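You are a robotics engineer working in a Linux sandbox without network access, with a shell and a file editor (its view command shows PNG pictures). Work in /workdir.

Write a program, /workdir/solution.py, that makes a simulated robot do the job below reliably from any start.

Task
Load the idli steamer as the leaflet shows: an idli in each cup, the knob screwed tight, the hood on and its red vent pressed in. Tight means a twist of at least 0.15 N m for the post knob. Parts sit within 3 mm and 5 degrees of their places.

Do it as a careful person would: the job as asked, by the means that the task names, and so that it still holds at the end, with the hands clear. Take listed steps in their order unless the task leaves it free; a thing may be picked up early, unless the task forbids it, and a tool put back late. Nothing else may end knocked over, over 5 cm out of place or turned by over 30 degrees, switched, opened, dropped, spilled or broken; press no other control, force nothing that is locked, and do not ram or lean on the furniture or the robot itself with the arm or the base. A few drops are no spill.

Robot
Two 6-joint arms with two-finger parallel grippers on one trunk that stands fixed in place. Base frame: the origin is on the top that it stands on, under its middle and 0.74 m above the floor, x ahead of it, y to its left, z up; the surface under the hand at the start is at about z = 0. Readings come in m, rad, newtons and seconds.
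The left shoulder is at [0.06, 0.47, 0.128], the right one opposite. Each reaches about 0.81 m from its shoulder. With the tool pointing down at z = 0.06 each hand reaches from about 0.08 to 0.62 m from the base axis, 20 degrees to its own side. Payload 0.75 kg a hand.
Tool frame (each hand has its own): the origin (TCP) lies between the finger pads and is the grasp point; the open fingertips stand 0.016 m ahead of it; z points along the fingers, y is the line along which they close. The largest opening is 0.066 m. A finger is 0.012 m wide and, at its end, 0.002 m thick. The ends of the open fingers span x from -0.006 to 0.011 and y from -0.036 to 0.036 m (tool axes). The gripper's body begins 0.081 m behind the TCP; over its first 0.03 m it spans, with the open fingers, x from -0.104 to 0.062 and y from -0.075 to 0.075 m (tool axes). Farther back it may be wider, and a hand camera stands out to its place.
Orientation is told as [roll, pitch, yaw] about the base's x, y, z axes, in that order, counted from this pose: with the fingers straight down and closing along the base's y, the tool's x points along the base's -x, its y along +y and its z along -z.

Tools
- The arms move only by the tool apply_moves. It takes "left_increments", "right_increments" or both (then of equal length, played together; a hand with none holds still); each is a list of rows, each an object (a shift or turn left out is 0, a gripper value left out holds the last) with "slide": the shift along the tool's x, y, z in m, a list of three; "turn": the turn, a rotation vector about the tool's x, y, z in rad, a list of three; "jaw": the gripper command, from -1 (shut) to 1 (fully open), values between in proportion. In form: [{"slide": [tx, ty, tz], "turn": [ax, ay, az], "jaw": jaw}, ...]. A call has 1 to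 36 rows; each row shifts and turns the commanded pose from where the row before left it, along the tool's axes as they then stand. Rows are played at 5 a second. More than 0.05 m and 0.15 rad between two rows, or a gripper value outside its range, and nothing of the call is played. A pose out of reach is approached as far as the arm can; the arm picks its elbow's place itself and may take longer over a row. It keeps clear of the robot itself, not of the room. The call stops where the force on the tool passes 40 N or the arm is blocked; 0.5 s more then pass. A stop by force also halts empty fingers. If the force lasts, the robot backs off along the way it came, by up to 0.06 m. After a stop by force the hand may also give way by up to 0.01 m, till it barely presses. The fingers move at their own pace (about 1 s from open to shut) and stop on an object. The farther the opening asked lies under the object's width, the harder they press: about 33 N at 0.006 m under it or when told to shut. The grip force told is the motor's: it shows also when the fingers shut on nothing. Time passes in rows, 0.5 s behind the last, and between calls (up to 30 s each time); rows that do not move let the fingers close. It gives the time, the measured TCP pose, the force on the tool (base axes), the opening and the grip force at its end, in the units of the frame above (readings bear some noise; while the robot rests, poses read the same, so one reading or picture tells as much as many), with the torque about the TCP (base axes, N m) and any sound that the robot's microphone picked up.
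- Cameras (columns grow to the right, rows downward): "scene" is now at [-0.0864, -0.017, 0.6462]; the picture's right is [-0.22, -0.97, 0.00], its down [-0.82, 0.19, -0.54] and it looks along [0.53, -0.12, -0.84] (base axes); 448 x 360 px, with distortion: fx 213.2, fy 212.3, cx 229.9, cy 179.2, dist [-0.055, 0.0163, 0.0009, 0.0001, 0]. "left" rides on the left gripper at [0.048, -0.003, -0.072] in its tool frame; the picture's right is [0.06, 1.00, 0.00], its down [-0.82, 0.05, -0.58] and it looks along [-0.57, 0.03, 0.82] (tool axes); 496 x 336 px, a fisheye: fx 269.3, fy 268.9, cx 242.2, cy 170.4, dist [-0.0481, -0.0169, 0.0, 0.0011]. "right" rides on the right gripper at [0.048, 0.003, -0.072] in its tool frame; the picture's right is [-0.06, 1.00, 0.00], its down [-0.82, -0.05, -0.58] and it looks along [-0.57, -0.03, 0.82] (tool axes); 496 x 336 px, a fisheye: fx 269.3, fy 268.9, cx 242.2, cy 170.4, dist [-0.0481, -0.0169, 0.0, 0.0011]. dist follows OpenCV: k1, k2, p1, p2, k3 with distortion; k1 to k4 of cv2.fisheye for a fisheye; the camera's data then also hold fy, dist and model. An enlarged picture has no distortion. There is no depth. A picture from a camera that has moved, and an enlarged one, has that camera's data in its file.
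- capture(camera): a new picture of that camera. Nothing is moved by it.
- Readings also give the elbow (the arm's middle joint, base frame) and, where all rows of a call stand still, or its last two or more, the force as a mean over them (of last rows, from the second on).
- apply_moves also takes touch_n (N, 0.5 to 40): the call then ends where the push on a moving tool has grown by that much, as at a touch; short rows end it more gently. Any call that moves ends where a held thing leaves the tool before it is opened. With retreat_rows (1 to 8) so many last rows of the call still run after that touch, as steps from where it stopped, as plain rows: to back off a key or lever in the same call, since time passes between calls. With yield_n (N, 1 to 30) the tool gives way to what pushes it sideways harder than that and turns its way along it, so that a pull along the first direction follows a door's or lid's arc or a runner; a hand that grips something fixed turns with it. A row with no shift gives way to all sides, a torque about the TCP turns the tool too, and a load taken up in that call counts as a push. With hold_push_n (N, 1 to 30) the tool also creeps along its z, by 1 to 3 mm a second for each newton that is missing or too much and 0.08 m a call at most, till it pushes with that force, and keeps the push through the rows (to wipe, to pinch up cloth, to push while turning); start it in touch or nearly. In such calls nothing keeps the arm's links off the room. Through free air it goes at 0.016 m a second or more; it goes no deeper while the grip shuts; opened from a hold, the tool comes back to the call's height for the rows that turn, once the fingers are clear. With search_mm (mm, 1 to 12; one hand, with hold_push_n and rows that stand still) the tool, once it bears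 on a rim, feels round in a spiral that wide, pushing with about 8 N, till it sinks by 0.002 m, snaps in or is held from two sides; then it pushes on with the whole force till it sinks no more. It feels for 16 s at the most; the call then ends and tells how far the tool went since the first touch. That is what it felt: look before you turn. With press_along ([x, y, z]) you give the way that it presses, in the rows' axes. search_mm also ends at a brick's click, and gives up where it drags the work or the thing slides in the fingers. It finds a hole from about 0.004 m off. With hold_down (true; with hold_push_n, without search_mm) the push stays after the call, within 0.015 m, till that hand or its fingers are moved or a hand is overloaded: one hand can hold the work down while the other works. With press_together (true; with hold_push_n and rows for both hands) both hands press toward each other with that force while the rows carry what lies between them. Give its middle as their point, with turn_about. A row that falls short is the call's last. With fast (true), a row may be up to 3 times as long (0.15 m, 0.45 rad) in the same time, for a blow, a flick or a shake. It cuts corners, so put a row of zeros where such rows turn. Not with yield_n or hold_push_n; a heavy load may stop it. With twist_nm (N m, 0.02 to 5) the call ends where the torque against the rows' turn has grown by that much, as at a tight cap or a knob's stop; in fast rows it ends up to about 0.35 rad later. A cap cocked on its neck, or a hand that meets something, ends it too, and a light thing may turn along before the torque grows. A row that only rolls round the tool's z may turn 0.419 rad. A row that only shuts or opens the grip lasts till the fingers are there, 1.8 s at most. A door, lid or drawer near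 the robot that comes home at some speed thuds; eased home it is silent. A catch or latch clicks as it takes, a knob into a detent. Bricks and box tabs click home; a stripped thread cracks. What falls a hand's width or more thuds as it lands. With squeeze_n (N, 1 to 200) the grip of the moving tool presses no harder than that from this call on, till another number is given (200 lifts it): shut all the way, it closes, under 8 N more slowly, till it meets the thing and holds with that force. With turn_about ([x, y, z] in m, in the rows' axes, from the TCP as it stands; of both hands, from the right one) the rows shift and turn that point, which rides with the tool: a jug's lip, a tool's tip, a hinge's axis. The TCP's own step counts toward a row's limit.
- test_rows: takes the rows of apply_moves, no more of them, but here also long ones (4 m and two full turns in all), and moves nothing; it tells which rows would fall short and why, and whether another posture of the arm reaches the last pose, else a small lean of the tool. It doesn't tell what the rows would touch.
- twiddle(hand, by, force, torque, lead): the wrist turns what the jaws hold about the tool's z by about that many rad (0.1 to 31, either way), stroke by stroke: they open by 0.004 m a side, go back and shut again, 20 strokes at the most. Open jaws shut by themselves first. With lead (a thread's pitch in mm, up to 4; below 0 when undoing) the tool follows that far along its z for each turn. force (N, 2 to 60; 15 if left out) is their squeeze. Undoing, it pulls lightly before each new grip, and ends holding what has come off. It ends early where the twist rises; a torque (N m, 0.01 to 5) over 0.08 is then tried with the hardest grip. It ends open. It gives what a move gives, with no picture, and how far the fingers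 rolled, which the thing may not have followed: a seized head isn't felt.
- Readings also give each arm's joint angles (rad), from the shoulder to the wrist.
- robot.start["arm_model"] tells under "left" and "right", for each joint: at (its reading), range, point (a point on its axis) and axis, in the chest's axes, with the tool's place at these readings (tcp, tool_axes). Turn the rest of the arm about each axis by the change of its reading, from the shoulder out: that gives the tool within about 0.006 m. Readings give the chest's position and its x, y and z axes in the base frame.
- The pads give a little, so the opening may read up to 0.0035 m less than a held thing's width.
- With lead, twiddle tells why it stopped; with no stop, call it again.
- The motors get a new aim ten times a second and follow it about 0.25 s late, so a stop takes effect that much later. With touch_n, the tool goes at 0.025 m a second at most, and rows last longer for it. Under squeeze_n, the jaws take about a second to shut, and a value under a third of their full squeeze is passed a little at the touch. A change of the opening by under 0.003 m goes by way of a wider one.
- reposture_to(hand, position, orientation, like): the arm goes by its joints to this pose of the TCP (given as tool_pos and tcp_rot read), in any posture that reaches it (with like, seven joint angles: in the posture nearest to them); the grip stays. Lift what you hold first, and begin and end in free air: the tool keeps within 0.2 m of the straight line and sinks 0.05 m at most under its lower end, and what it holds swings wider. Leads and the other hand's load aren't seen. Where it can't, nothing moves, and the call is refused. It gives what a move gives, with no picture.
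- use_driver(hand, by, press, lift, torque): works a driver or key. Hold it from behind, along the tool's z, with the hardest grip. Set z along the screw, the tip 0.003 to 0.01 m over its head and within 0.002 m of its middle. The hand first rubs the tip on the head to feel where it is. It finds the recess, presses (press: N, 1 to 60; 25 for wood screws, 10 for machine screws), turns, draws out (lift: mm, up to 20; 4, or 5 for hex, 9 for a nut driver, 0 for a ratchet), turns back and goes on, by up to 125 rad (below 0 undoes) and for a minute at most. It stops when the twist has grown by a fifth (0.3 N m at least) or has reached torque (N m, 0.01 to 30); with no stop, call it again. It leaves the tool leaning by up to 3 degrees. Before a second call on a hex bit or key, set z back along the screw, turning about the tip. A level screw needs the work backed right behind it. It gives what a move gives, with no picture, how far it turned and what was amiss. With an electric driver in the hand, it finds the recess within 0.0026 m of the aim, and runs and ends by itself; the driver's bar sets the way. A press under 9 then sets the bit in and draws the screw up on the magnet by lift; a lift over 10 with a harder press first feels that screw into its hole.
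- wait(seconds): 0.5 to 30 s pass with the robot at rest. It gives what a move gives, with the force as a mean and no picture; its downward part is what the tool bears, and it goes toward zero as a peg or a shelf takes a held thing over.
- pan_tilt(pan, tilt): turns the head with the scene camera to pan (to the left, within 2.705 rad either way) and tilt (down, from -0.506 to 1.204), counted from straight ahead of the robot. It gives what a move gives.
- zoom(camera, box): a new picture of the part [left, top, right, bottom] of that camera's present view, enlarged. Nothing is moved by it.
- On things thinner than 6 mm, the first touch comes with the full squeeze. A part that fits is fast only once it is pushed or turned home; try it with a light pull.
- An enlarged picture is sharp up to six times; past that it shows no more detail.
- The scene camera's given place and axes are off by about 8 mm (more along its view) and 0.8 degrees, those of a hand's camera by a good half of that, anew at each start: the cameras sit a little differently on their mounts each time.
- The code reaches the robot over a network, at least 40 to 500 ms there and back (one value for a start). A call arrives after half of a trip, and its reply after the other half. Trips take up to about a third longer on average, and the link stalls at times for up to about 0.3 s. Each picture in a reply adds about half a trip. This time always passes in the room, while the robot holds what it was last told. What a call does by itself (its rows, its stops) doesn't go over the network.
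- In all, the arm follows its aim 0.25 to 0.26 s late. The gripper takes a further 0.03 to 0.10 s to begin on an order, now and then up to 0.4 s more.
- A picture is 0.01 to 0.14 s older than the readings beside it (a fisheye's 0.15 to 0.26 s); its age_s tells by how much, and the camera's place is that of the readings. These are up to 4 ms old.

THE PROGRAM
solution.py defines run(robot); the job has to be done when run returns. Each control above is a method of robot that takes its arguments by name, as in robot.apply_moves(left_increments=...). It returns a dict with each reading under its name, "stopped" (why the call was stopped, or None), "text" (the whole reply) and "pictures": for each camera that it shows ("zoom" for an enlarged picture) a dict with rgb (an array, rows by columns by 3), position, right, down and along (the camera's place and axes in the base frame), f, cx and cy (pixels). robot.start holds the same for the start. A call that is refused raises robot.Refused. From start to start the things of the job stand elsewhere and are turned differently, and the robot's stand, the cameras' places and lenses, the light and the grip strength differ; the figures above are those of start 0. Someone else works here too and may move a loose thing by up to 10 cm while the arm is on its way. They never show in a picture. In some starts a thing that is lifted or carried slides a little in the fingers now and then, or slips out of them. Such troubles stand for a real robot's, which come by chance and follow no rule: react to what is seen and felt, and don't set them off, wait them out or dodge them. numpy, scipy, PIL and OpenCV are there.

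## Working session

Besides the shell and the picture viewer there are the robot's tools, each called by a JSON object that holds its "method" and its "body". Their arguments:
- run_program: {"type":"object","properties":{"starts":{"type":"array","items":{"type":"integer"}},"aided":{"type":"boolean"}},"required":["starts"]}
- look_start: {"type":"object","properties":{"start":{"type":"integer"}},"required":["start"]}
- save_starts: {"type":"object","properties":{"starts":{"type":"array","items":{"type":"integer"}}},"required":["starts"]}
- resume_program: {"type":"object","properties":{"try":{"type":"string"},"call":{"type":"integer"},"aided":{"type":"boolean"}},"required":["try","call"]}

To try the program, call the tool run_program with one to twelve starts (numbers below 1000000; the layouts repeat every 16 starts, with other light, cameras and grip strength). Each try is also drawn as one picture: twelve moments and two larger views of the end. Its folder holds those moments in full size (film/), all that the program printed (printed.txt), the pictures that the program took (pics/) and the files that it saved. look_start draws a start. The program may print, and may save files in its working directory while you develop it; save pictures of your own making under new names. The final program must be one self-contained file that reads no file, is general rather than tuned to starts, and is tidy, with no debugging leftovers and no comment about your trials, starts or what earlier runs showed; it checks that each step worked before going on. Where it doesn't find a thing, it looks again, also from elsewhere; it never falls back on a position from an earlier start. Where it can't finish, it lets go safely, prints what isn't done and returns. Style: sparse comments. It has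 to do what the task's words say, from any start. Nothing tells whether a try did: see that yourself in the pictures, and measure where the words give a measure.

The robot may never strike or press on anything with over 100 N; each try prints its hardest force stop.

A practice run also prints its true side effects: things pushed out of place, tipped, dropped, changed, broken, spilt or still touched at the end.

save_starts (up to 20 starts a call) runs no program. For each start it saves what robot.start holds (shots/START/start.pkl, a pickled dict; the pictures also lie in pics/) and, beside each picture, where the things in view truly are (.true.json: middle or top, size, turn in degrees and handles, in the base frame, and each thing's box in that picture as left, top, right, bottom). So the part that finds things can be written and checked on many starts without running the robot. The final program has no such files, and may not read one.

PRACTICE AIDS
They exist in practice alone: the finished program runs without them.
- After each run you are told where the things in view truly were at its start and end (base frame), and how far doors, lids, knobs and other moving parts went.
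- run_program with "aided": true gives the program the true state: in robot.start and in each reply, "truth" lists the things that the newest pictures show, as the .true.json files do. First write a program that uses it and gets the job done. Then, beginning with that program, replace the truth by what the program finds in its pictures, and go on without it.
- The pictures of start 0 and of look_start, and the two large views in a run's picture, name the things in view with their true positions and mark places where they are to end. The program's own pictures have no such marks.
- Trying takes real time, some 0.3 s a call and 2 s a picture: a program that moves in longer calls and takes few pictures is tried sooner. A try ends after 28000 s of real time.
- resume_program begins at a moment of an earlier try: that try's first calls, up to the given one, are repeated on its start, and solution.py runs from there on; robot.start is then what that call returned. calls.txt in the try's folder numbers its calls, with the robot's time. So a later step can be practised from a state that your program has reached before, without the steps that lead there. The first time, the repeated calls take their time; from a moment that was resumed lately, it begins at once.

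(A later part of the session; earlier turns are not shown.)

View /workdir/tmp/v.png

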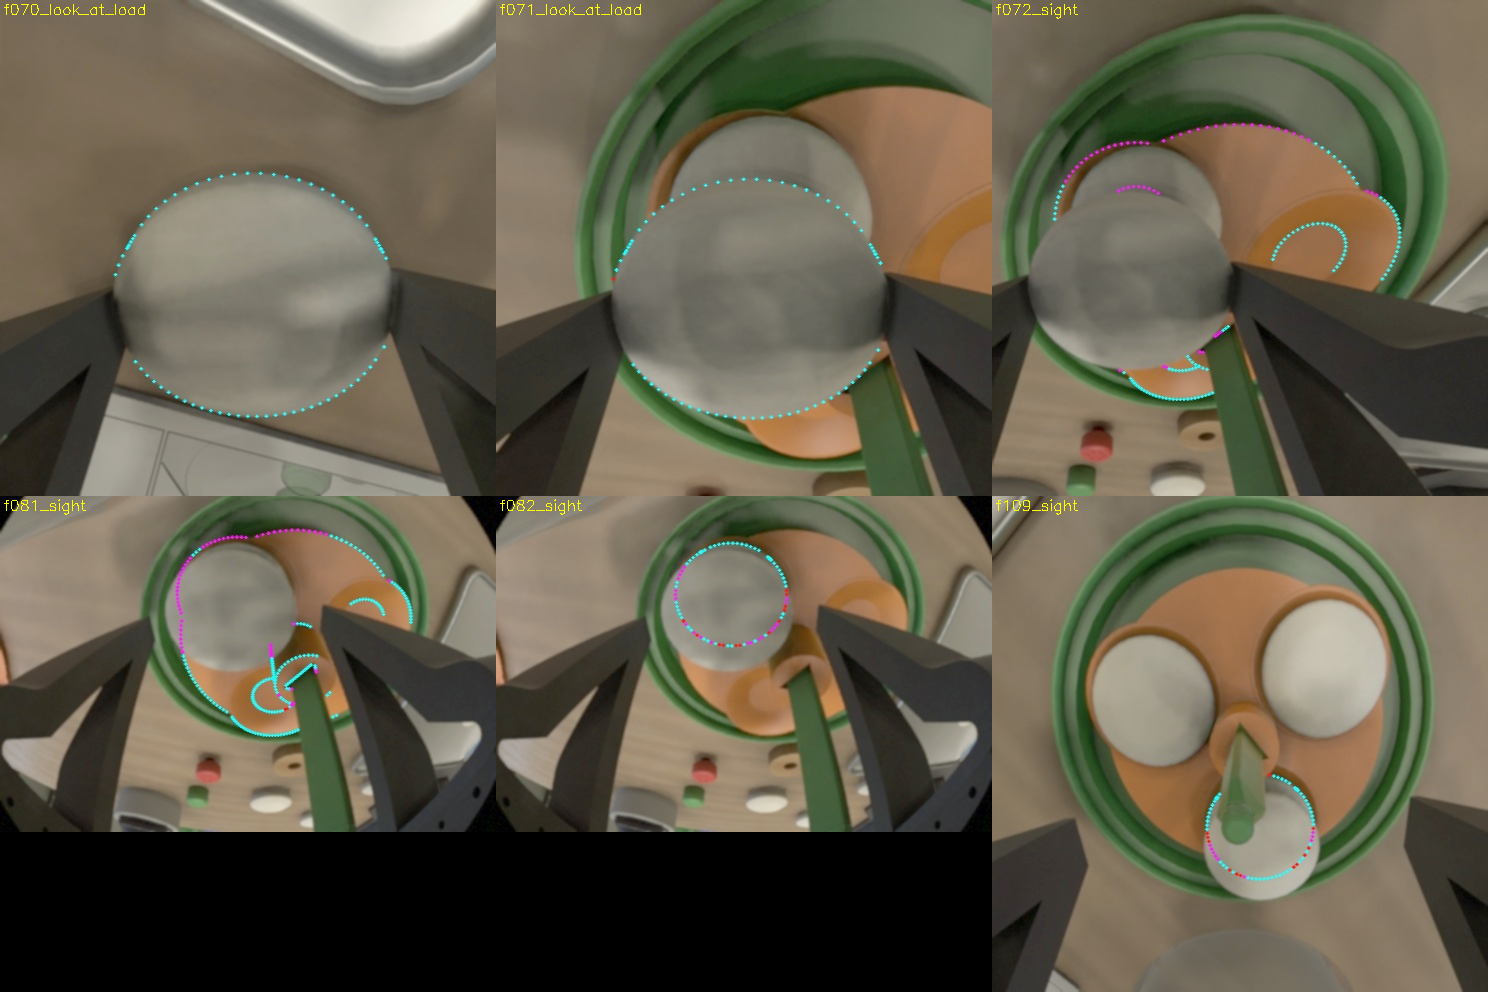

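```bash
cd /workdir; cat src/p6_job.py
```

```text
# ------------------------------------------------- knowing where things are

class Thing:
    def __init__(self, kind, T):
        self.kind, self.T = kind, T
        self.aboard = self.home = kind is DISH      # it lies on the steamer; it sits there as it should
        self.missing = self.fallen = False
        self.failed, self.bearing = [], None

    @property
    def place(self):
        return self.T[:3, 3]

    def hull(self, pad=0.):
        hull = self.kind.hull
        if self.kind is MOULD:
            hull = np.vstack([hull * [1.09, 1.09, 1], hull * [.85, .85, 0], circle(24) * .0144 + [0, 0, HUB * MM]])
        return put(self.T, hull + pad * unit(hull * [1, 1, 0]))

    def columns(self, pad=0.):
        if lean(self.T) > .3:
            X = self.hull()
            return [(*X.mean(0)[:2], norm(X - X.mean(0)).max() + pad, X[:, 2].max() + pad)]
        return [(*put(self.T, [x, y, top / 2])[:2], r + pad, self.T[2, 3] + top + pad) for x, y, r, top in self.kind.columns]


AREA = np.array([.27, -.13, 0]), np.array([.36, .51])
PARK = {'left': shift(.3, .42, .3) @ DOWN, 'right': shift(.3, -.47, .3) @ DOWN}
ARM_ERROR = np.r_[[.04] * 6, [.005] * 3, [.01] * 3, [.006] * 3, [.008] * 3]
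HEAD_ERROR = np.r_[.008, .008, .012, [.014] * 3]
THIRD, PLAY = 2 * np.pi / 3, rad(8)
COUNT = {MOULD: 3, HOOD: 1, KNOB: 1, VENT: 1, CAKE: 9}
SMALL = CAKE, KNOB, VENT
ANYWHERE = (.03, .03, .03, .08, .08, .2)


class World:
    """The arms, the things on the table and the cameras' calibration."""

    def __init__(self, robot):
        self.robot = robot
        self.left, self.right = self.arms = Arm(robot, 'left'), Arm(robot, 'right')
        self.things, self.leaflets, self.sightings, self.marks = [], [], [], []
        self.head, self.head_error, self.head_gain = None, np.zeros(6), 1
        self.clutter, self.phantoms, self.bare = [], [], np.zeros((0, 3))
        self.tiers, self.calibrated, self.pad, self.credit = [], False, 0., .03

    def all(self, kind, aboard=None):
        return [t for t in self.things if t.kind is kind and aboard in (None, t.aboard)]

    def one(self, kind):
        return next(iter(self.all(kind)), None)

    def space(self, *without, extra=()):
        skip = [*without, *(arm.load for arm in self.arms)]
        return Space([c for t in [*self.things, *extra] if t not in skip and not t.missing for c in t.columns(self.pad)]
                     + [c for c in self.clutter if c not in skip], [(x - self.pad, y0 - self.pad, y1 + self.pad) for x, y0, y1 in self.leaflets])

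    def move_steamer(self, part, T):
        """Brings the part to T and the steamer with it; a mould may tilt and turn a little by itself."""
        yaw = wrap(heading(T) - heading(self.one(DISH).T), THIRD) if part.kind is MOULD else 0
        moved = shift(*put(T, part.kind.middle)) @ turn('z', yaw * (abs(yaw) > PLAY)) @ shift(*-put(part.T, part.kind.middle))
        own, floor = T @ inv(part.T), part.place[2] - .003
        for thing in self.things:
            if thing.aboard:
                carried = part.kind is MOULD and thing.kind in (MOULD, CAKE) and thing.place[2] > floor
                thing.T = (own if carried else moved) @ thing.T

    def go(self, arm, goal, speed=.16):
        load = None
        if arm.load:
            load = put(arm.grip, np.vstack([circle(12 + int(r * 400)) * r + [x, y, -.008] for x, y, r, _ in arm.load.kind.columns]))
        legs = self.space().route(arm, goal, arm.width, load)
        if legs and not arm.follow(np.vstack([arm.paced(leg, speed) for leg in legs])):
            raise Trouble('the %s arm was stopped: %s' % (arm.side, arm.fault))

    def park(self, arm):
        if norm(arm.tool()[:3, 3] - PARK[arm.side][:3, 3]) > .06:
            lift, fold = .17 * (arm.tool()[2, 3] < .29), max(.75 - arm.q[2], 0)
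            if not self.things and lift + fold:
                arm.follow(arm.paced(arm.q + np.outer([0, 1], [0, -lift - fold / 2, fold, 0, -fold / 2, 0]), .15))
            self.go(arm, PARK[arm.side])

    def from_head(self, picture):
        return Cam(picture, self.head.pose @ step(self.head_error), self.head_gain)

    def overview(self):
        """The whole work area from the head, pieced together from enlarged pictures."""
        if self.head is None:
            self.robot.pan_tilt(pan=-.08, tilt=1.02)
            picture = self.robot.capture(camera='scene')['pictures']['scene']
            self.head = Cam(picture, stated_pose(picture))
            self.head_gain = self.head.balance(grid([.25, -.1, 0], (.2, .35), .01))
        corners = np.array([AREA[0] + [*(AREA[1] * s), 0] for s in itertools.product((-1, 1), (-1, 1))] + [[.58, 0, .19]])
        uv = np.clip(self.head.project(corners), 3, self.head.size - 3)
        edge = np.ptp(uv, axis=0) / (3, 2)
        zoom = 3.4
        whole = dict(f=self.head.f[0] * zoom, rgb=np.zeros((*((np.ptp(uv, axis=0)[::-1] + 24) * zoom).astype(int), 3), np.uint8))
        whole['cx'], whole['cy'] = (self.head.centre - uv.min(0) + 12) * zoom
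        for cell in itertools.product(range(3), range(2)):
            low = uv.min(0) + edge * cell
            tile = self.robot.zoom(camera='scene', box=[int(v) for v in np.r_[low - 2, low + edge + 2]])['pictures']['zoom']
            k = whole['f'] / tile['f']
            warp = np.array([[k, 0, whole['cx'] - k * tile['cx']], [0, k, whole['cy'] - k * tile['cy']]])
            cv2.warpAffine(tile['rgb'], warp, whole['rgb'].shape[1::-1], whole['rgb'], cv2.INTER_LINEAR, cv2.BORDER_TRANSPARENT)
        return self.from_head(whole)

    def check_steamer(self):
        """Makes sure from the head that nobody has moved the steamer."""
        dish = self.one(DISH)
        picture = self.robot.zoom(camera='scene', box=self.head.box(dish.hull(.02)))['pictures']['zoom']
        score = likeness(self.from_head(picture), DISH, grid(dish.place, .004, .004), .005).max()
        if score < .2:
            raise Trouble('the steamer is not where it was')

    def find_leaflets(self, cam):
        """The leaflets stand behind the things, each on a long edge between table and paper."""
        x, y = np.arange(self.one(DISH).place[0] + .1, .75, .002), np.arange(-.66, .66, .004)
        rgb, seen = cam.read(cam.project(np.stack(np.broadcast_arrays(x[:, None], y, 0.), -1)))
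        table = np.median(np.log(cam.read(cam.project(grid([.2, 0, 0], .15, .01)))[0] + 4), 0)
        colour = np.log(rgb + 4) - table
        pale = colour[..., 2] - colour[..., 0]
        paper = cv2.blur(ramp(pale, .1, .2) * ramp(colour[..., 1], -.1, .05) * seen, (5, 1))
        wood = cv2.blur(ramp(np.abs(pale), .16, .08) * seen, (5, 1))
        edge = np.roll(paper, -2, 0) * np.roll(wood, 4, 0)
        edge[:4] = edge[-8:] = 0
        self.leaflets = []
        for _ in range(2):
            row = cv2.blur(edge, (1, 3)).sum(1).argmax()
            on = cv2.blur(paper[row + 1:row + 6].max(0)[None], (9, 1))[0] > .5
            runs = [r for r in np.split(np.arange(len(y)), np.flatnonzero(np.diff(on)) + 1) if on[r[0]]]
            run = max(runs, key=lambda r: edge[row, r].sum(), default=[])
            if edge[row, run].sum() > 10:
                self.leaflets.append((x[row], y[run[0]], y[run[-1]] if y[run[-1]] < .3 else .8))
                edge[:, max(run[0] - 5, 0):run[-1] + 5] = 0

    def vacant(self, places, radius, *without):
        """Whether something that wide can stand at each of the places."""
        free = np.ones(len(places), bool)
        for x, y, r, _ in self.space(*without).columns:
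            free &= norm(places[:, :2] - [x, y]) > r - self.pad + radius
        for x, y0, y1 in self.leaflets:
            free &= (places[:, 0] < x - radius) | (places[:, 1] < y0 - .12) | (places[:, 1] > y1 + radius)
        return free

    def detect(self, cam, kind, middle, half, count):
        """Poses of up to count things of that kind that stand free on the table."""
        loose = [t for t in self.things if (kind is DISH if t.aboard else t.kind in (kind, *SMALL))] + self.clutter
        found, others = [], [(t.kind.shape, t.T) for t in self.things if t.kind in (DISH, MOULD) and t not in loose and not t.missing]
        radius = .7 * kind.columns[0, 2]
        for score, place in seek(cam, kind, middle, half, 2 * count + 1, lambda places: self.vacant(places, radius, *loose)):
            T = mould_pose(cam, place) if kind is MOULD else shift(*place)
            prior = ANYWHERE if self.pad and kind in (DISH, MOULD) else (.01, .01, .004, .02, .02, .2)
            stack = [(MOULD.shape, T @ inv(self.one(DISH).T) @ t.T) for t in self.tiers if kind is DISH]
            fit = Fit([cam], kind.shape, T, [6, 4, 2] if kind in (DISH, MOULD) else [3, 2], prior, others + stack)
            worth = (score + fit.share) / 2
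            if kind is HOOD:
                worth = (worth + Fit([cam], GLASS, fit.T, [6, 3, 2], (.004, .004, .004, .01, .01, 1), others).share) / 2
            elif kind in SMALL and cam.model is None:       # from the head, gleams on steel look much alike
                worth -= .18 + .1 * sum(norm(place - p) < .02 for p in self.phantoms)
            if score > .3 and worth > .42:
                found.append((worth, fit))
        return [fit for _, fit in sorted(found, key=lambda f: -f[0])[:count]]

    def find_steamer(self, cam):
        dish = self.one(DISH)
        for fit in self.detect(cam, DISH, *((dish.place * [1, 1, 0], .13) if dish else AREA), 1):
            T = shift(*fit.T[:2, 3])
            if dish is None:
                dish = Thing(DISH, T)
                self.things.append(dish)
                self.note('head', np.zeros(6), dish, cam, fit)
            elif self.calibrated and norm(T[:2, 3] - dish.place[:2]) > .012:
                self.move_steamer(dish, T)
                for top in self.tiers[-1:]:
                    self.move_steamer(top, top.T @ turn('z', wrap(heading(mould_pose(cam, top.place)) - heading(top.T), THIRD)))
            dish.bearing = unit(put(inv(cam.pose), fit.T[:3, 3]))

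    def survey(self):
        """Looks over the table from the head and brings the things on it up to date."""
        for arm in self.arms:
            self.park(arm)
        cam, self.clutter = self.overview(), []
        self.find_steamer(cam)
        for kind in COUNT:
            if kind is HOOD and not self.leaflets and self.one(DISH):
                self.find_leaflets(cam)
            if kind is KNOB:
                self.mask(cam)
            wanted = COUNT[kind] - len(self.all(kind, aboard=True))
            for thing, fit in self.match(kind, cam, self.detect(cam, kind, *AREA, wanted + 1) if wanted else []):
                thing.bearing = unit(put(inv(cam.pose), fit.T[:3, 3]))
                if kind is MOULD and self.pad:
                    self.note('head', np.zeros(6), thing, cam, fit)
        self.map_table(cam)

    def map_table(self, cam):
        """Finds how much bare table lies round each place, and the small things that are no parts."""
        pitch = .003
        places = grid(*AREA, pitch)
        places = places.reshape(-1, len(np.unique(places[:, 0])), 3)
        light = np.log(cam.read(cam.project(places))[0] + 4)
        hue, shade = np.diff(light), light.mean(-1)
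        odd = norm(cv2.blur(hue - np.median(hue[norm(places - [.2, 0, 0]) < .2], 0), (3, 3))) > .1
        odd |= np.abs(shade - cv2.GaussianBlur(shade, (0, 0), 2)) > .13
        odd = cv2.morphologyEx(odd.astype(np.uint8), cv2.MORPH_OPEN, np.ones((2, 2)))
        room = cv2.distanceTransform(1 - odd, cv2.DIST_L2, 5) * pitch
        self.bare = np.dstack([places[..., :2], room])[::7, ::7].reshape(-1, 3)
        count, blobs = cv2.connectedComponents(odd)
        for X in (places[blobs == i] for i in range(1, count)):
            middle, radius = X.mean(0), norm(X - X.mean(0)).max()
            if len(X) > 40 and radius < .04 and self.vacant(middle[None], .018)[0]:
                self.clutter.append((*middle[:2], radius, .022))

    def mask(self, cam):
        """Blanks out the steamer and the hood's knob."""
        for thing in [t for t in self.things if t.aboard or t.kind is HOOD and not t.missing]:
            cam.cover(thing.hull())
            if thing.kind is DISH:
                cam.cover(put(thing.T, np.vstack([circle(8) * .006, circle(8) * .004 + [0, 0, STUD_TOP * MM]])), 0)

    def match(self, kind, cam, fits):
        """Hands each pose found to the thing known there, else to a missing or a new one, else to one whose place is empty."""
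        free, pairs = [t for t in self.all(kind, aboard=False) if all(t is not arm.load for arm in self.arms)], []

        def claim(thing, fit):
            way = norm(thing.place - fit.T[:3, 3])
            if thing.missing or way < .025:
                return way + thing.missing
            return way + (3 if cam.read(cam.project(thing.hull(.005)))[1].all() else np.inf)

        for fit in sorted(fits, key=lambda fit: min([claim(t, fit) for t in free] + [1])):
            thing = min(free, key=lambda t: claim(t, fit), default=None)
            cost = claim(thing, fit) if thing else np.inf
            if cost > 3 and len(self.all(kind)) < COUNT[kind]:
                thing = Thing(kind, fit.T)
                self.things.append(thing)
            elif cost < 3.13:
                free.remove(thing)
            else:
                continue
            self.clutter = [c for c in self.clutter if norm(fit.T[:2, 3] - c[:2]) > .025]
            thing.fallen |= thing.missing
            thing.T, thing.missing = shift(*fit.T[:2, 3], 0) @ turn('z', heading(fit.T)), False
            pairs.append((thing, fit))
        return pairs

    def note(self, who, q, thing, cam, fit):
        """Keeps a sighting of the dish or a mould on the table for the calibration."""
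        if thing not in self.marks:
            self.marks.append(thing)
        spread = 2 * inv(fit.information + np.eye(6)) + np.diag(np.square([4e-4] * 3 + [.002] * 3))
        self.sightings.append((who, q, self.marks.index(thing), inv(fit.T) @ cam.pose, np.linalg.cholesky(inv(spread)).T))

    def solve(self):
        """Finds the errors of both arms and of the head that best explain the sightings."""
        who, q, mark, seen, root = map(np.array, zip(*self.sightings))
        start = np.array([[*t.place[:2], heading(t.T)] for t in self.marks]).ravel()

        def residuals(x):
            eyes, marks = np.tile(self.head.pose @ step(x[36:42]), (len(who), 1, 1)), x[42:].reshape(-1, 3)
            poses = (shift(marks[:, 0], marks[:, 1]) @ turn('z', marks[:, 2]))[mark]
            for arm, error in zip(self.arms, (x[:18], x[18:36])):
                own, fingers = who == arm.side, (who == arm.side) & (mark < 0)
                eyes[own] = arm.tool(q[own], error) @ arm.lens(error)
                poses[fingers] = arm.tool(q[fingers], error)
            r = (root @ gap(seen @ inv(eyes) @ poses)[..., None]).ravel()
            return np.r_[r / (1 + (r / 2.5) ** 2) ** .25, x[:42] / np.r_[ARM_ERROR, ARM_ERROR, HEAD_ERROR], (x[42:] - start) / .1]

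        result = least_squares(residuals, np.r_[self.left.error, self.right.error, self.head_error, start], x_scale=.01, max_nfev=15)
        self.left.error, self.right.error, self.head_error = np.split(result.x[:42], [18, 36])
        for thing, (x, y, yaw) in zip(self.marks, result.x[42:].reshape(-1, 3)):
            thing.T = shift(x, y) @ turn('z', yaw)
        return result.fun[:6 * len(who)].reshape(-1, 6)

    def view(self, arm, point, yaw, tilt, near=.2):
        """Brings the hand's camera as near to the point as is safe, from a side counted from the arm's own."""
        toward = point - arm.foot[:3, 3]
        reach = np.arange(near, .42, .02)
        poses = (shift(*point) @ hand(np.arctan2(toward[1], toward[0]) + rad(yaw), rad(tilt))
                 @ shift(-.048 + .276 * reach, 0, .072 - .961 * reach))
        space, stay = self.space(), np.stack([poses, poses], 1)
        good = np.flatnonzero(np.maximum(space.cost(arm, stay, OPEN), space.cost(arm, stay, 0)) < 2)
        if len(good):
            self.go(arm, poses[good[0]])
        return len(good) > 0

    def find_fingers(self, arm, cams):
        """Where the fingers are in the hand's pictures tells how its camera sits."""
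        shape, lens = fingers_shape(arm.width), arm.lens()
        for cam in cams:
            cam.pose, cam.blind = lens, Cam(self.robot.start['pictures'][arm.side], lens).blind
        X, _, out, _ = shape.outline(lens[:3, 3])
        moves = np.array(list(itertools.product(np.arange(-14, 15, 1.), repeat=3)))[::3, None] * MM
        dark = cv2.GaussianBlur(np.mean([tint(cam.rgb, 'dark') for cam in cams], 0) ** 2, (0, 0), 1.5)
        inner, outer = (dark[tuple(np.clip(cams[0].project(X[::3] + out[::3] * side + moves), 0, cams[0].size - 1).astype(int).T[::-1])]
                        for side in (-.0012, .0012))
        fit = Fit(cams, shape, shift(*moves[(inner - outer).sum(0).argmax(), 0]), [6, 4, 3, 2, 2], [.004] * 3 + [.006] * 3)
        if fit.share > .4:
            spread = 8 * inv(fit.information + np.eye(6)) + np.diag(np.square([1e-4] * 3 + [.004] * 3))
            self.sightings.append((arm.side, np.zeros(6), -1, inv(fit.T) @ lens, np.linalg.cholesky(inv(spread)).T))
        return fit

    def study(self, arm, cam, first):
        """Fits the dish and the moulds in one picture of a hand and updates the calibration."""
        for thing in sorted(self.marks, key=lambda t: t is not first):
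            cam.pose = arm.tool() @ arm.lens()
            if cam.read(cam.project(thing.hull()))[1].mean() < .45 or norm(thing.place - cam.pose[:3, 3]) > .45:
                continue
            guess = thing.T
            if sum(s[0] == arm.side for s in self.sightings) < 6:
                found = seek(cam, thing.kind, thing.place, .06 if thing is first else .03)
                guess = shift(*found[0][1] - thing.place) @ guess if found else guess
            others = [(t.kind.shape, t.T) for t in self.marks if t is not thing]
            fit = Fit([cam], thing.kind.shape, guess, [9, 7, 5, 4, 3, 2, 2], ANYWHERE, others)
            if fit.share > .6 and fit.count > 40:
                self.note(arm.side, arm.q, thing, cam, fit)
                if thing is first:
                    self.solve()
        if norm(arm.tool()[:3, 3] - arm.tool(error=np.zeros(18))[:3, 3]) > self.credit:
            arm.error, self.credit = np.zeros(18), self.credit + .01
            raise Trouble('something was moved while the cameras were checked')

    def find_post(self):
        """Finds how the three-sided post is turned, from close views of its top."""
        arm, dish, neck = self.right, self.one(DISH), shift(0, 0, .135)
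        yaws, scores, prior = rad(np.arange(0, 120, 2)), [], [.003] * 5 + [.001]
        for yaw, tilt in ((0, 5), (-40, 20), (0, 40), (40, 20), (-20, 35), (20, 35)):
            if len(scores) < 4 and self.view(arm, dish.place + neck[:3, 3], yaw, tilt, .13):
                cam = arm.picture(put(shift(*dish.place) @ neck, .025 * np.vstack([np.eye(3), -np.eye(3)])))
                rough = Fit([cam], POST, shift(*dish.place), [30, 20, 12, 8], prior, pivot=neck).T
                fits = [Fit([cam], POST, rough @ turn('z', a - heading(rough)), [12, 6, 3], prior, pivot=neck) for a in yaws]
                if max(fit.share for fit in fits) > .6:
                    scores.append([sharpness(cam, POST, fit.T) for fit in fits])
        if len(scores) < 2:
            raise Trouble('the post was not seen well enough')
        score = np.sum(scores, 0)
        near = score.argmax() + np.arange(-2, 3)
        weight = score.take(near, mode='wrap') - score.take(near, mode='wrap').min()
        dish.T = shift(*dish.place) @ turn('z', wrap(np.average(near, weights=weight) * yaws[1], THIRD))

    def tour(self, arm, views):
        cams = []
        for thing, yaw, tilt in views:
            self.pad = .02 if sum(s[0] == arm.side for s in self.sightings) > 2 else .04
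            if self.view(arm, thing.place + [0, 0, .025], yaw, tilt):
                cams.append(arm.picture())
                arm.gain = arm.gain * cams[-1].balance(self.bare[self.bare[:, 2] > .025] * [1, 1, 0]) ** (1 / len(cams))
                self.study(arm, cams[-1], thing)
        if sum(s[0] == arm.side for s in self.sightings) < 4:
            raise Trouble('the %s hand saw too little to check its camera' % arm.side)
        self.find_fingers(arm, cams)
        self.solve()
        self.park(arm)

    def calibrate(self):
        """Both hands look at the dish and the moulds from several sides."""
        for arm in self.arms:
            arm.error = np.zeros(18)
            self.park(arm)
        self.things, self.sightings, self.marks, self.pad, self.head_error = [], [], [], .02, np.zeros(6)
        self.survey()
        if len(self.marks) < 4:
            raise Trouble('the dish and the three moulds were not all found')
        dish = self.one(DISH)
        near, middle, far = sorted(self.all(MOULD), key=lambda t: norm(t.place - SHOULDER['right']))
        self.tour(self.left, ((far, 0, 20), (middle, 45, 0), (middle, -35, 35), (near, 30, 35), (near, -40, 5)))
        self.tour(self.right, ((near, -30, 35), (middle, 0, 35), (near, 35, 10), (dish, 40, 30), (dish, 0, 0),
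                               (dish, -60, 10), (dish, -25, 40), (dish, 110, -15)))
        known, self.pad = [(t.T, t.bearing) for t in self.marks], 0.
        self.survey()
        if any(norm(t.bearing - bearing) > .007 for t, (_, bearing) in zip(self.marks, known)):
            raise Trouble('something was moved while the cameras were checked')
        for thing, (T, _) in zip(self.marks, known):
            thing.T = T
        self.calibrated = True
```

```bash
cd /workdir; cat src/p3_vision.py src/p4_arm.py; cat dev/x35.py
```

```text
# ------------------------------------------------------------------ vision

WOOD = np.array([109, 92, 73])      # the table's colour, to which all pictures are balanced


def stated_pose(picture):
    T = shift(*picture['position'])
    u, _, v = np.linalg.svd(np.c_[picture['right'], picture['down'], picture['along']])
    T[:3, :3] = u @ v
    return T


class Cam:
    def __init__(self, picture, pose, gain=1):
        self.pose, self.model, self.k = pose, picture.get('model'), picture.get('dist')
        self.f = np.array([picture['f'], picture.get('fy', picture['f'])])
        self.centre = np.array([picture['cx'], picture['cy']])
        self.rgb = cv2.GaussianBlur((picture['rgb'] * gain).astype(np.float32), (0, 0), .7)
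        self.size = np.array(self.rgb.shape[1::-1])
        self.blind = np.ones(self.rgb.shape[:2], np.uint8)
        self.blind[3:-3, 3:-3] = 0
        if self.model == 'fisheye':
            self.blind[norm(np.indices(self.size).T - self.centre) > 235] = 1

    def project(self, X):
        C = (np.asarray(X) - self.pose[:3, 3]) @ self.pose[:3, :3]
        if self.model == 'fisheye':
            r = norm(C[..., :2]) + 1e-12
            t = np.minimum(np.arctan2(r, C[..., 2]), 1.45)
            xy = C[..., :2] * (t * np.polyval([*self.k[::-1], 1], t * t) / r)[..., None]
        else:
            xy = C[..., :2] / np.maximum(C[..., 2:], .02 * norm(C)[..., None])
            if self.model == 'radial':
                k1, k2, p1, p2, k3 = self.k
                r2 = (xy ** 2).sum(-1, keepdims=True)
                xy = xy * (np.polyval([k3, k2, k1, 1], r2) + 2 * (xy * [p2, p1]).sum(-1, keepdims=True)) + r2 * [p2, p1]
        return xy * self.f + self.centre

    def read(self, uv):
        """Colours at the pixels uv, and whether each can be trusted."""
        flat = uv.reshape(-1, 2).astype(np.float32)
        grid = np.resize(flat, (len(flat) // 512 + 1, 512, 2))
        rgb = cv2.remap(self.rgb, grid, None, cv2.INTER_LINEAR, borderMode=cv2.BORDER_REPLICATE)
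        x, y = np.moveaxis(np.clip(uv + .5, 0, self.size - 1).astype(int), -1, 0)
        return rgb.reshape(-1, 3)[:len(flat)].reshape(uv.shape[:-1] + (3,)), self.blind[y, x] == 0

    def balance(self, places):
        """Takes the cast of light and camera out of the picture, judged by the table at places; returns the gains."""
        rgb, seen = self.read(self.project(places))
        light = np.log(rgb[seen] + 1)
        shade = light.mean(-1, keepdims=True)
        gain = WOOD / np.exp(np.median(light - shade, 0) + np.median(shade)) if seen.sum() > 20 else np.ones(3)
        self.rgb *= gain
        return gain

    def cover(self, X, rim=.0012):
        """Marks the outline of the points X as not to be used."""
        hull = cv2.convexHull(self.project(X).round().astype(np.int32))
        cv2.fillPoly(self.blind, [hull], 1)
        cv2.polylines(self.blind, [hull], True, 1, int(2 * rim * self.f[0] / norm(X.mean(0) - self.pose[:3, 3])) + 3)

    def box(self, X):
        """The part of the picture to enlarge for the points X; None if that is most of it."""
        uv = np.clip(self.project(X), 0, self.size)
        middle, half = (uv.min(0) + uv.max(0)) / 2, max(np.ptp(uv, axis=0).max() / 2, 45)
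        if half > 150:
            return None
        middle = np.clip(middle, half, self.size - half)
        return [int(v) for v in np.r_[middle - half, middle + half]]


def tint(rgb, colour):
    """How well each pixel fits a named colour, from 0 to 1."""
    a, b = np.moveaxis(np.diff(np.log(rgb + 4), axis=-1), -1, 0)
    if colour == 'green':
        return ramp(a, .03, .2) * ramp(b, -.03, -.18)
    if colour == 'orange':
        return ramp(a + b, -.55, -.85) * ramp(a, -.2, -.33) * ramp(b, -.12, -.28)
    if colour == 'red':
        return ramp(a, -.35, -.55) * ramp(b - .5 * a, -.1, .1)
    if colour == 'white':
        return ramp(a, -.2, -.13) * ramp(a, .14, .08) * ramp(rgb.max(-1), 35, 60)
    if colour == 'dark':
        return ramp(rgb.max(-1), 95, 60)
    return np.ones_like(a)


def likeness(cam, kind, places, blur):
    """How much the picture looks as if the part stood upright at each of the places."""
    view = unit(places + kind.middle - cam.pose[:3, 3])
    across = unit(np.cross(view, [0, 1e-6, 1]))
    ring = circle(28)
    out = ring[:, :1] * across[:, None] + ring[:, 1:2] * np.cross(view, across)[:, None]
    radius, height = kind.rings[(norm(out[..., :2])[..., None] * kind.rings[:, 0] + out[..., 2:] * kind.rings[:, 1]).argmax(-1)].transpose(2, 0, 1)
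    rim = places[:, None] + np.dstack([unit(out[..., :2]) * radius[..., None], height])
    (inner, seen), (outer, also) = (cam.read(cam.project(rim + out * side * blur)) for side in (-1, 1))
    seen &= also
    own = tint(inner, kind.shape.colour)
    if kind is CAKE:
        core = cam.read(cam.project((rim + rim.mean(1, keepdims=True)) / 2))[0]
        score = tint(core, 'white') * (.5 + .5 * own) * ramp(norm(np.log((inner + 20) / (outer + 20))), .02, .16)
        score *= ramp(np.median(core.mean(-1), 1) / (np.median(outer.mean(-1), 1) + 1), .6, .85)[:, None]
    else:
        score = own - tint(outer, kind.shape.colour)
    return (score * seen).sum(1) / np.maximum(seen.sum(1), 14)


def grid(middle, half, pitch):
    x, y = np.meshgrid(*[np.arange(-h, h + 1e-9, p) for h, p in zip(np.broadcast_to(half, 2), np.broadcast_to(pitch, 2))])
    return np.c_[x.ravel(), y.ravel(), np.zeros(x.size)] + middle


def seek(cam, kind, middle, half, count=1, allowed=None):
    """The best few (score, place) for the part within half of middle, at middle's height."""
    places = grid(middle, half, 1.3 * kind.blur)
    rgb, seen = cam.read(cam.project(places[:, None] + .5 * kind.hull[-24::6] + .5 * kind.hull[-24:].mean(0)))
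    if kind is not DISH:
        places = places[((tint(rgb, kind.shape.colour) * seen).sum(1) > .5 * np.maximum(seen.sum(1), 1))]
    if allowed is not None:
        places = places[allowed(places)]
    found = []
    score = likeness(cam, kind, places, 1.3 * kind.blur) if len(places) else np.zeros(0)
    while len(found) < count and (score > .2).any():
        near = grid(places[score.argmax()], kind.blur, kind.blur / 3)
        fine = likeness(cam, kind, near, kind.blur) + likeness(cam, kind, near, kind.blur / 2)
        found.append((fine.max() / 2, near[fine.argmax()]))
        score[norm(places - found[-1][1]) < 1.5 * kind.rings[:, 0].max()] = 0
    return sorted(found, key=lambda f: -f[0])


def mould_pose(cam, place):
    """The mould at place, turned so that its cups lie under the three lobes in the picture."""
    ring = circle(72)
    rgb, seen = cam.read(cam.project(place + np.multiply.outer([.066, .069, .072], ring) + [0, 0, CUP_RIM * MM]))
    share = tint(rgb, 'orange')
    share = ((share - share[seen].mean()) * seen).sum(0) if seen.any() else np.zeros(72)
    return shift(*place) @ turn('z', np.angle(-share @ (ring[:, 0] + 1j * ring[:, 1]) ** 3) / 3)


def measure(cam, shape, T, reach, others):
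    """Seeks each edge of the shape along its normal in the picture, up to reach pixels away."""
    eye = cam.pose[:3, 3]
    X, tangent, out, rim = shape.outline(put(inv(T), eye))
    uv = cam.project(put(T, X))
    k = cam.read(uv)[1] & (rim | (reach < 5 and shape.colour != 'white'))
    for other, U in others:
        k[k] = ~other.hides(put(inv(U) @ T, X[k]), put(inv(U), eye))
    X, tangent, out, rim, uv = X[k], tangent[k], out[k], rim[k], uv[k]
    along = unit(cam.project(put(T, X + tangent * 1e-4)) - uv)
    normal = along[:, ::-1] * [1, -1]
    normal *= np.where(((cam.project(put(T, X + out * 1e-4)) - uv) * normal).sum(1) < 0, -1, 1)[:, None]
    s = np.arange(-reach - 3, reach + 4)
    rgb, seen = cam.read(uv[:, None, None] + s[:, None, None] * normal[:, None, None] + np.c_[[-1.2, 0, 1.2]] * along[:, None, None])
    rgb, own = rgb.mean(2), tint(rgb.mean(2), shape.colour)
    change, hue = rgb[:, 2:] - rgb[:, :-2], unit(rgb[:, 1:-1])
    if shape.colour == 'green':     # about as bright as the table: a change of colour counts for more than one of shade
        change = 2 * change - 1.4 * hue * (change * hue).sum(-1, keepdims=True)
    slope = norm(change)
    before, peak, after = slope[:, 1:-3], slope[:, 2:-2], slope[:, 3:-1]
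    contrast = peak / (rgb[:, 3:-3].mean(2) + 30)
    inner, outer = own[:, :-6], own[:, 6:]
    if shape.glossy:                # its flanks mirror what is round them
        inner, outer = np.maximum(inner, .4), np.where(rim[:, None], outer, np.maximum(outer, .4))
    apart = 1.05 - outer if reach >= 5 and shape.colour != 'white' else 1.3 - .3 * outer
    score = (np.sqrt(contrast) * (peak >= before) * (peak > after) * (contrast > .012) * seen[:, 3:-3, 1]
             * inner * np.where(rim[:, None], apart, outer) * np.exp(-.8 * (s[3:-3] / reach) ** 2))
    best = np.arange(len(X)), score.argmax(1)
    offset = s[3:-3][best[1]] + .5 * (before - after)[best] / np.minimum((before - 2 * peak + after)[best], -1e-6)
    weight = np.minimum(1, contrast[best] / .08) * (score[best] > .04)
    return cam, X, normal, uv + normal * np.where(weight > 0, offset, 9)[:, None], weight, rim


def sharpness(cam, shape, T):
    """How much the picture changes across the shape's edges."""
    X, tangent, _, _ = shape.outline(put(inv(T), cam.pose[:3, 3]))
    uv = cam.project(put(T, X))
    normal = unit(cam.project(put(T, X + tangent * 1e-4)) - uv)[:, ::-1] * [1, -1]
    rgb, seen = cam.read(uv[:, None] + np.c_[[-1.5, 1.5]] * normal[:, None])
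    return np.minimum(norm(rgb[:, 0] - rgb[:, 1]), 8) @ seen.all(1) / max(seen.all(1).sum(), 1)


def narrowing(cam, place, doubt):
    """Search widths in pixels for a pose that may be off by doubt."""
    first = np.clip(doubt * cam.f[0] / norm(place - cam.pose[:3, 3]), 4, 40)
    return np.geomspace(first, 2 if cam.f[0] < 400 else 3, 7).round().astype(int)


class Fit:
    """The pose T at which the shape's edges lie on those in the pictures.

    prior: how far it may be from the first guess, along and about the axes of pivot. share: the part of
    its silhouette that was found. strength: the same, with faint edges counting less. information: how
    firmly the pictures fix the pose.
    """

    def __init__(self, cams, shape, T, reaches, prior, others=(), pivot=EYE):
        guess, stiff, back = T @ pivot, np.diag(1 / np.square(prior)), inv(pivot)
        for reach in reaches:
            self.marks = [measure(cam, shape, T, reach, others) for cam in cams]
            weight = np.concatenate([m[4] for m in self.marks]) / max(1, reach / 3) ** 2
            for scale in reach / np.array([2, 3, 4, 4]):
                r = self.misfit(T)
                J = np.array([(self.misfit(T @ pivot @ step(d * 1e-5) @ back) - r) / 1e-5 for d in np.eye(6)]).T
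                w = weight / (1 + (r / scale) ** 2) ** 2
                self.information = J.T @ (J * w[:, None])
                pull = J.T @ (w * r) + stiff @ gap(inv(guess) @ T @ pivot)
                T = T @ pivot @ step(-np.linalg.solve(self.information + stiff, pull)) @ back
        rim = np.concatenate([m[5] for m in self.marks])
        self.T, self.count = T, rim.sum()
        found = (np.abs(self.misfit(T)) < .6 * reaches[-1]) * rim / max(self.count, 12)
        self.share, self.strength = found.sum(), found @ np.concatenate([m[4] for m in self.marks])
        self.good = self.share > (.7 if shape.glossy or shape.colour == 'white' else .55)

    def misfit(self, T):
        return np.concatenate([((cam.project(put(T, X)) - goal) * normal).sum(1) for cam, X, normal, goal, _, _ in self.marks])


# --------------------------------------------------------------------- arm

class Trouble(Exception):
    pass


SLIDING = np.array([2.2, 7.5, 6.3, 3.5, 3., 2.5]) * MM     # how far a moving joint trails its command
STICKING = np.array([6., 11., 9., 7.5, 8., 6.5]) * MM      # how far the command must lead to start it
STIFFNESS = np.array([43, 265, 227, 10, 37, 10.4])         # N m for each rad that it trails
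SUBSETS = [list(c) for n in range(1, 7) for c in itertools.combinations(range(6), n)]
OPEN = .066


class Arm:
    """One arm, driven joint by joint with its friction and sag made up for.

    error holds the joints' zero errors, the misplacement of the arm's foot and that of its camera.
    """

    def __init__(self, robot, side):
        self.robot, self.side = robot, side
        self.foot = shift(*SHOULDER[side])
        self.error, self.gain = np.zeros(18), np.ones(3)
        self.read(robot.start)
        self.mount = inv(self.foot @ forward(self.q)) @ stated_pose(robot.start['pictures'][side])
        self.command, self.bias = self.q.copy(), np.zeros(6)
        self.load = self.grip = None
        self.heard, self.fault = [], None

    def read(self, reply):
        self.reply = reply
        self.width = reply[self.side + '_width']
        q = np.delete(reply[self.side + '_joint angles'], 2) * ([-1, 1, 1, -1, 1, -1] if self.side == 'left' else 1)
        T = shift(*reply[self.side + '_tool_pos'])
        T[:3, :3] = Rotation.from_euler('xyz', reply[self.side + '_tcp_rot']).as_matrix()
        other = inverse(inv(self.foot) @ T @ DOWN)
        self.q = (q + other) / 2 if np.abs(other - q).max() < .02 else q

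    def tool(self, q=None, error=None):
        error = self.error if error is None else error
        return self.foot @ step(error[6:12]) @ forward((self.q if q is None else q) + error[:6])

    def lens(self, error=None):
        return self.mount @ step((self.error if error is None else error)[12:])

    def joints(self, T):
        return inverse(inv(self.foot @ step(self.error[6:12])) @ T) - self.error[:6]

    def call(self, rows, **options):
        """False where the rows were stopped or fell short; the command is then what the joints read."""
        self.read(self.robot.apply_moves(**{self.side + '_increments': rows}, **options))
        text = self.reply['text']
        self.heard += [word for word in ('snap', 'pop', 'crack') if word in text.partition('heard:')[2].split('\n')[0]]
        self.fault = self.reply['stopped'] or 'out of reach' in text and 'out of reach'
        if self.fault:
            self.command, self.bias = self.q.copy(), np.zeros(6)
        return not self.fault

    def play(self, commands, **options):
        for part in np.split(commands, range(36, len(commands), 36)):
            T = forward(np.vstack([self.command, part]))
            if not self.call([{'slide': d[:3].tolist(), 'turn': d[3:].tolist()} for d in gap(inv(T[:-1]) @ T[1:])], **options):
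                return False
            self.command = part[-1]
        return True

    def follow(self, path, free=True, **options):
        """Runs through the joint readings in path, a row each. free: nothing is touched on the way."""
        way, turned, last, commands = np.zeros(6), self.q.copy(), self.q, []
        for q in path:
            now = np.where(np.abs(q - last) > 4e-4, np.sign(q - last), way)
            turned = np.where(now != way, last, turned)
            way, last = now, np.where(np.abs(q - last) > 4e-4, q, last)
            commands.append(q + self.bias + SLIDING * way)
        if not self.play(np.array(commands), **options):
            return False
        lead = self.command - self.q
        if free:
            slid = np.abs(path[-1] - turned) > .008
            self.bias = np.where(slid, .2 * self.bias + .8 * (lead - SLIDING * way),
                                 np.clip(self.bias, lead - STICKING, lead + STICKING))
        return True

    def paced(self, path, speed):
        """Rows along a joint path that ease in and out."""
        T = forward(path)
        spin = np.arccos(np.clip(((T[1:, :3, :3] * T[:-1, :3, :3]).sum((1, 2)) - 1) / 2, -1, 1))
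        rate = min(.55, 4 * speed + .1)
        cost = np.max([norm(np.diff(T[:, :3, 3], axis=0)) / speed, spin / rate,
                       np.abs(np.diff(path, axis=0)).max(1) / (1.6 * rate)], 0)
        along = np.r_[0, np.cumsum(cost + 1e-9)]
        ease = min(4, int(along[-1] * 5))
        pace = np.convolve(np.ones(int(np.ceil(along[-1] * 5))), np.ones(ease + 1))
        at = np.cumsum(pace) / pace.sum() * along[-1]
        return np.array([np.interp(at, along, column) for column in path.T]).T

    def straight(self, *goals):
        """Joint paths of straight moves from here through the goals."""
        poses = [self.tool(), *goals]
        return [self.joints(between(A, B, np.linspace(0, 1, 12))) for A, B in zip(poses, poses[1:])]

    def slide(self, *goals, speed=.06, **options):
        legs = self.straight(*goals)
        if not all(smooth(leg) for leg in legs):
            raise Trouble('a straight move is out of reach')
        return self.follow(np.vstack([self.paced(leg, speed) for leg in legs]), **options)

    def settle(self, goal, point, slack, tries=7):
        """Nudges single joints till the tool's point and axes are within slack (across, up, angle) of goal."""
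        weight = 1 / np.repeat(slack, [2, 1, 3])

        def miss(q):
            T = self.tool(q)
            return weight * np.r_[put(goal, point) - put(T, point), gap(goal @ inv(T))[3:]]

        for attempt in range(tries):
            e = miss(self.q)
            if norm(e) < 1 + .08 * attempt:
                return True
            J = np.array([(e - miss(self.q + d * 1e-4)) / 1e-4 for d in np.eye(6)]).T
            options = []
            for some in SUBSETS:
                A, d = J[:, some], np.zeros(6)
                d[some] = np.linalg.solve(A.T @ A + 2e3 * np.eye(len(some)), A.T @ e)
                d = np.sign(d) * np.clip(np.abs(d), STICKING - SLIDING, .025)
                options.append((np.sum((J @ d - e) ** 2) + np.sum((A * .0015) ** 2), d))
            d = min(options, key=lambda option: option[0])[1]
            before, way = self.q, np.sign(d)
            if not self.play(np.tile(before + d + self.bias + SLIDING * way, (2, 1))):
                return False
            slid = (self.q - before) * way > .0015
            lead = self.command - self.q - SLIDING * way
            self.bias = np.clip(np.where(slid, .3 * self.bias + .7 * lead, self.bias + .002 * way),
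                                self.bias - .006, self.bias + .006)
        return norm(miss(self.q)) < 1.6

    def press(self, force):
        """Bears straight down from where the tool is, with that force and no other."""
        rise = (self.tool(self.q + 1e-4 * np.eye(6))[:, 2, 3] - self.tool()[2, 3]) / 1e-4
        goal = self.q + self.bias - force * rise / STIFFNESS
        return self.play(self.command + np.outer([.4, .8, 1], goal - self.command))

    def roll(self, angle, pace, **options):
        """Turns the last joint alone, by at most pace a row."""
        rows = int(abs(angle) / pace) + 1
        return self.play(self.command + np.outer(np.arange(1, rows + 1) * angle / rows, np.eye(6)[5]), **options)

    def jaws(self, width, **options):
        return self.call([{'jaw': float(np.clip(2 * width / OPEN - 1, -1, 1))}, {}], **options)

    def picture(self, points=None):
        """A picture from this hand, enlarged round the given points."""
        pose = self.tool() @ self.lens()
        wide = Cam(self.robot.start['pictures'][self.side], pose)
        box = None if points is None else wide.box(points)
        if box is None:
            cam = Cam(self.robot.capture(camera=self.side)['pictures'][self.side], pose, self.gain)
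        else:
            cam = Cam(self.robot.zoom(camera=self.side, box=box)['pictures']['zoom'], pose, self.gain)
        for finger in finger_hulls(self.width):
            cam.cover(put(self.tool(), finger))
        return cam


def smooth(path):
    return bool(np.isfinite(path).all() and np.abs(np.diff(path, axis=0)).max() < .7
                and (path > np.minimum(LOW + [0, 0, .3, 0, .08, 0], path[0] - .01)).all() and (path < np.maximum(HIGH, path[0] + .01)).all())

def DEV(robot):
    job=restore(robot,'032_start1018',383)
    _s=seek
    def seek2(cam,kind,middle,*a,**k):
        r=_s(cam,kind,middle,*a,**k)
        if kind is KNOB and middle[2]>.1: log('SEEK',r)
        return r
    globals()['seek']=seek2
    for _ in range(6):
        if job.remaining() and not job.attempt(job.remaining()[0]): any(job.attempt(job.recover) for _ in range(4))
    log('left',len(job.remaining()))
```

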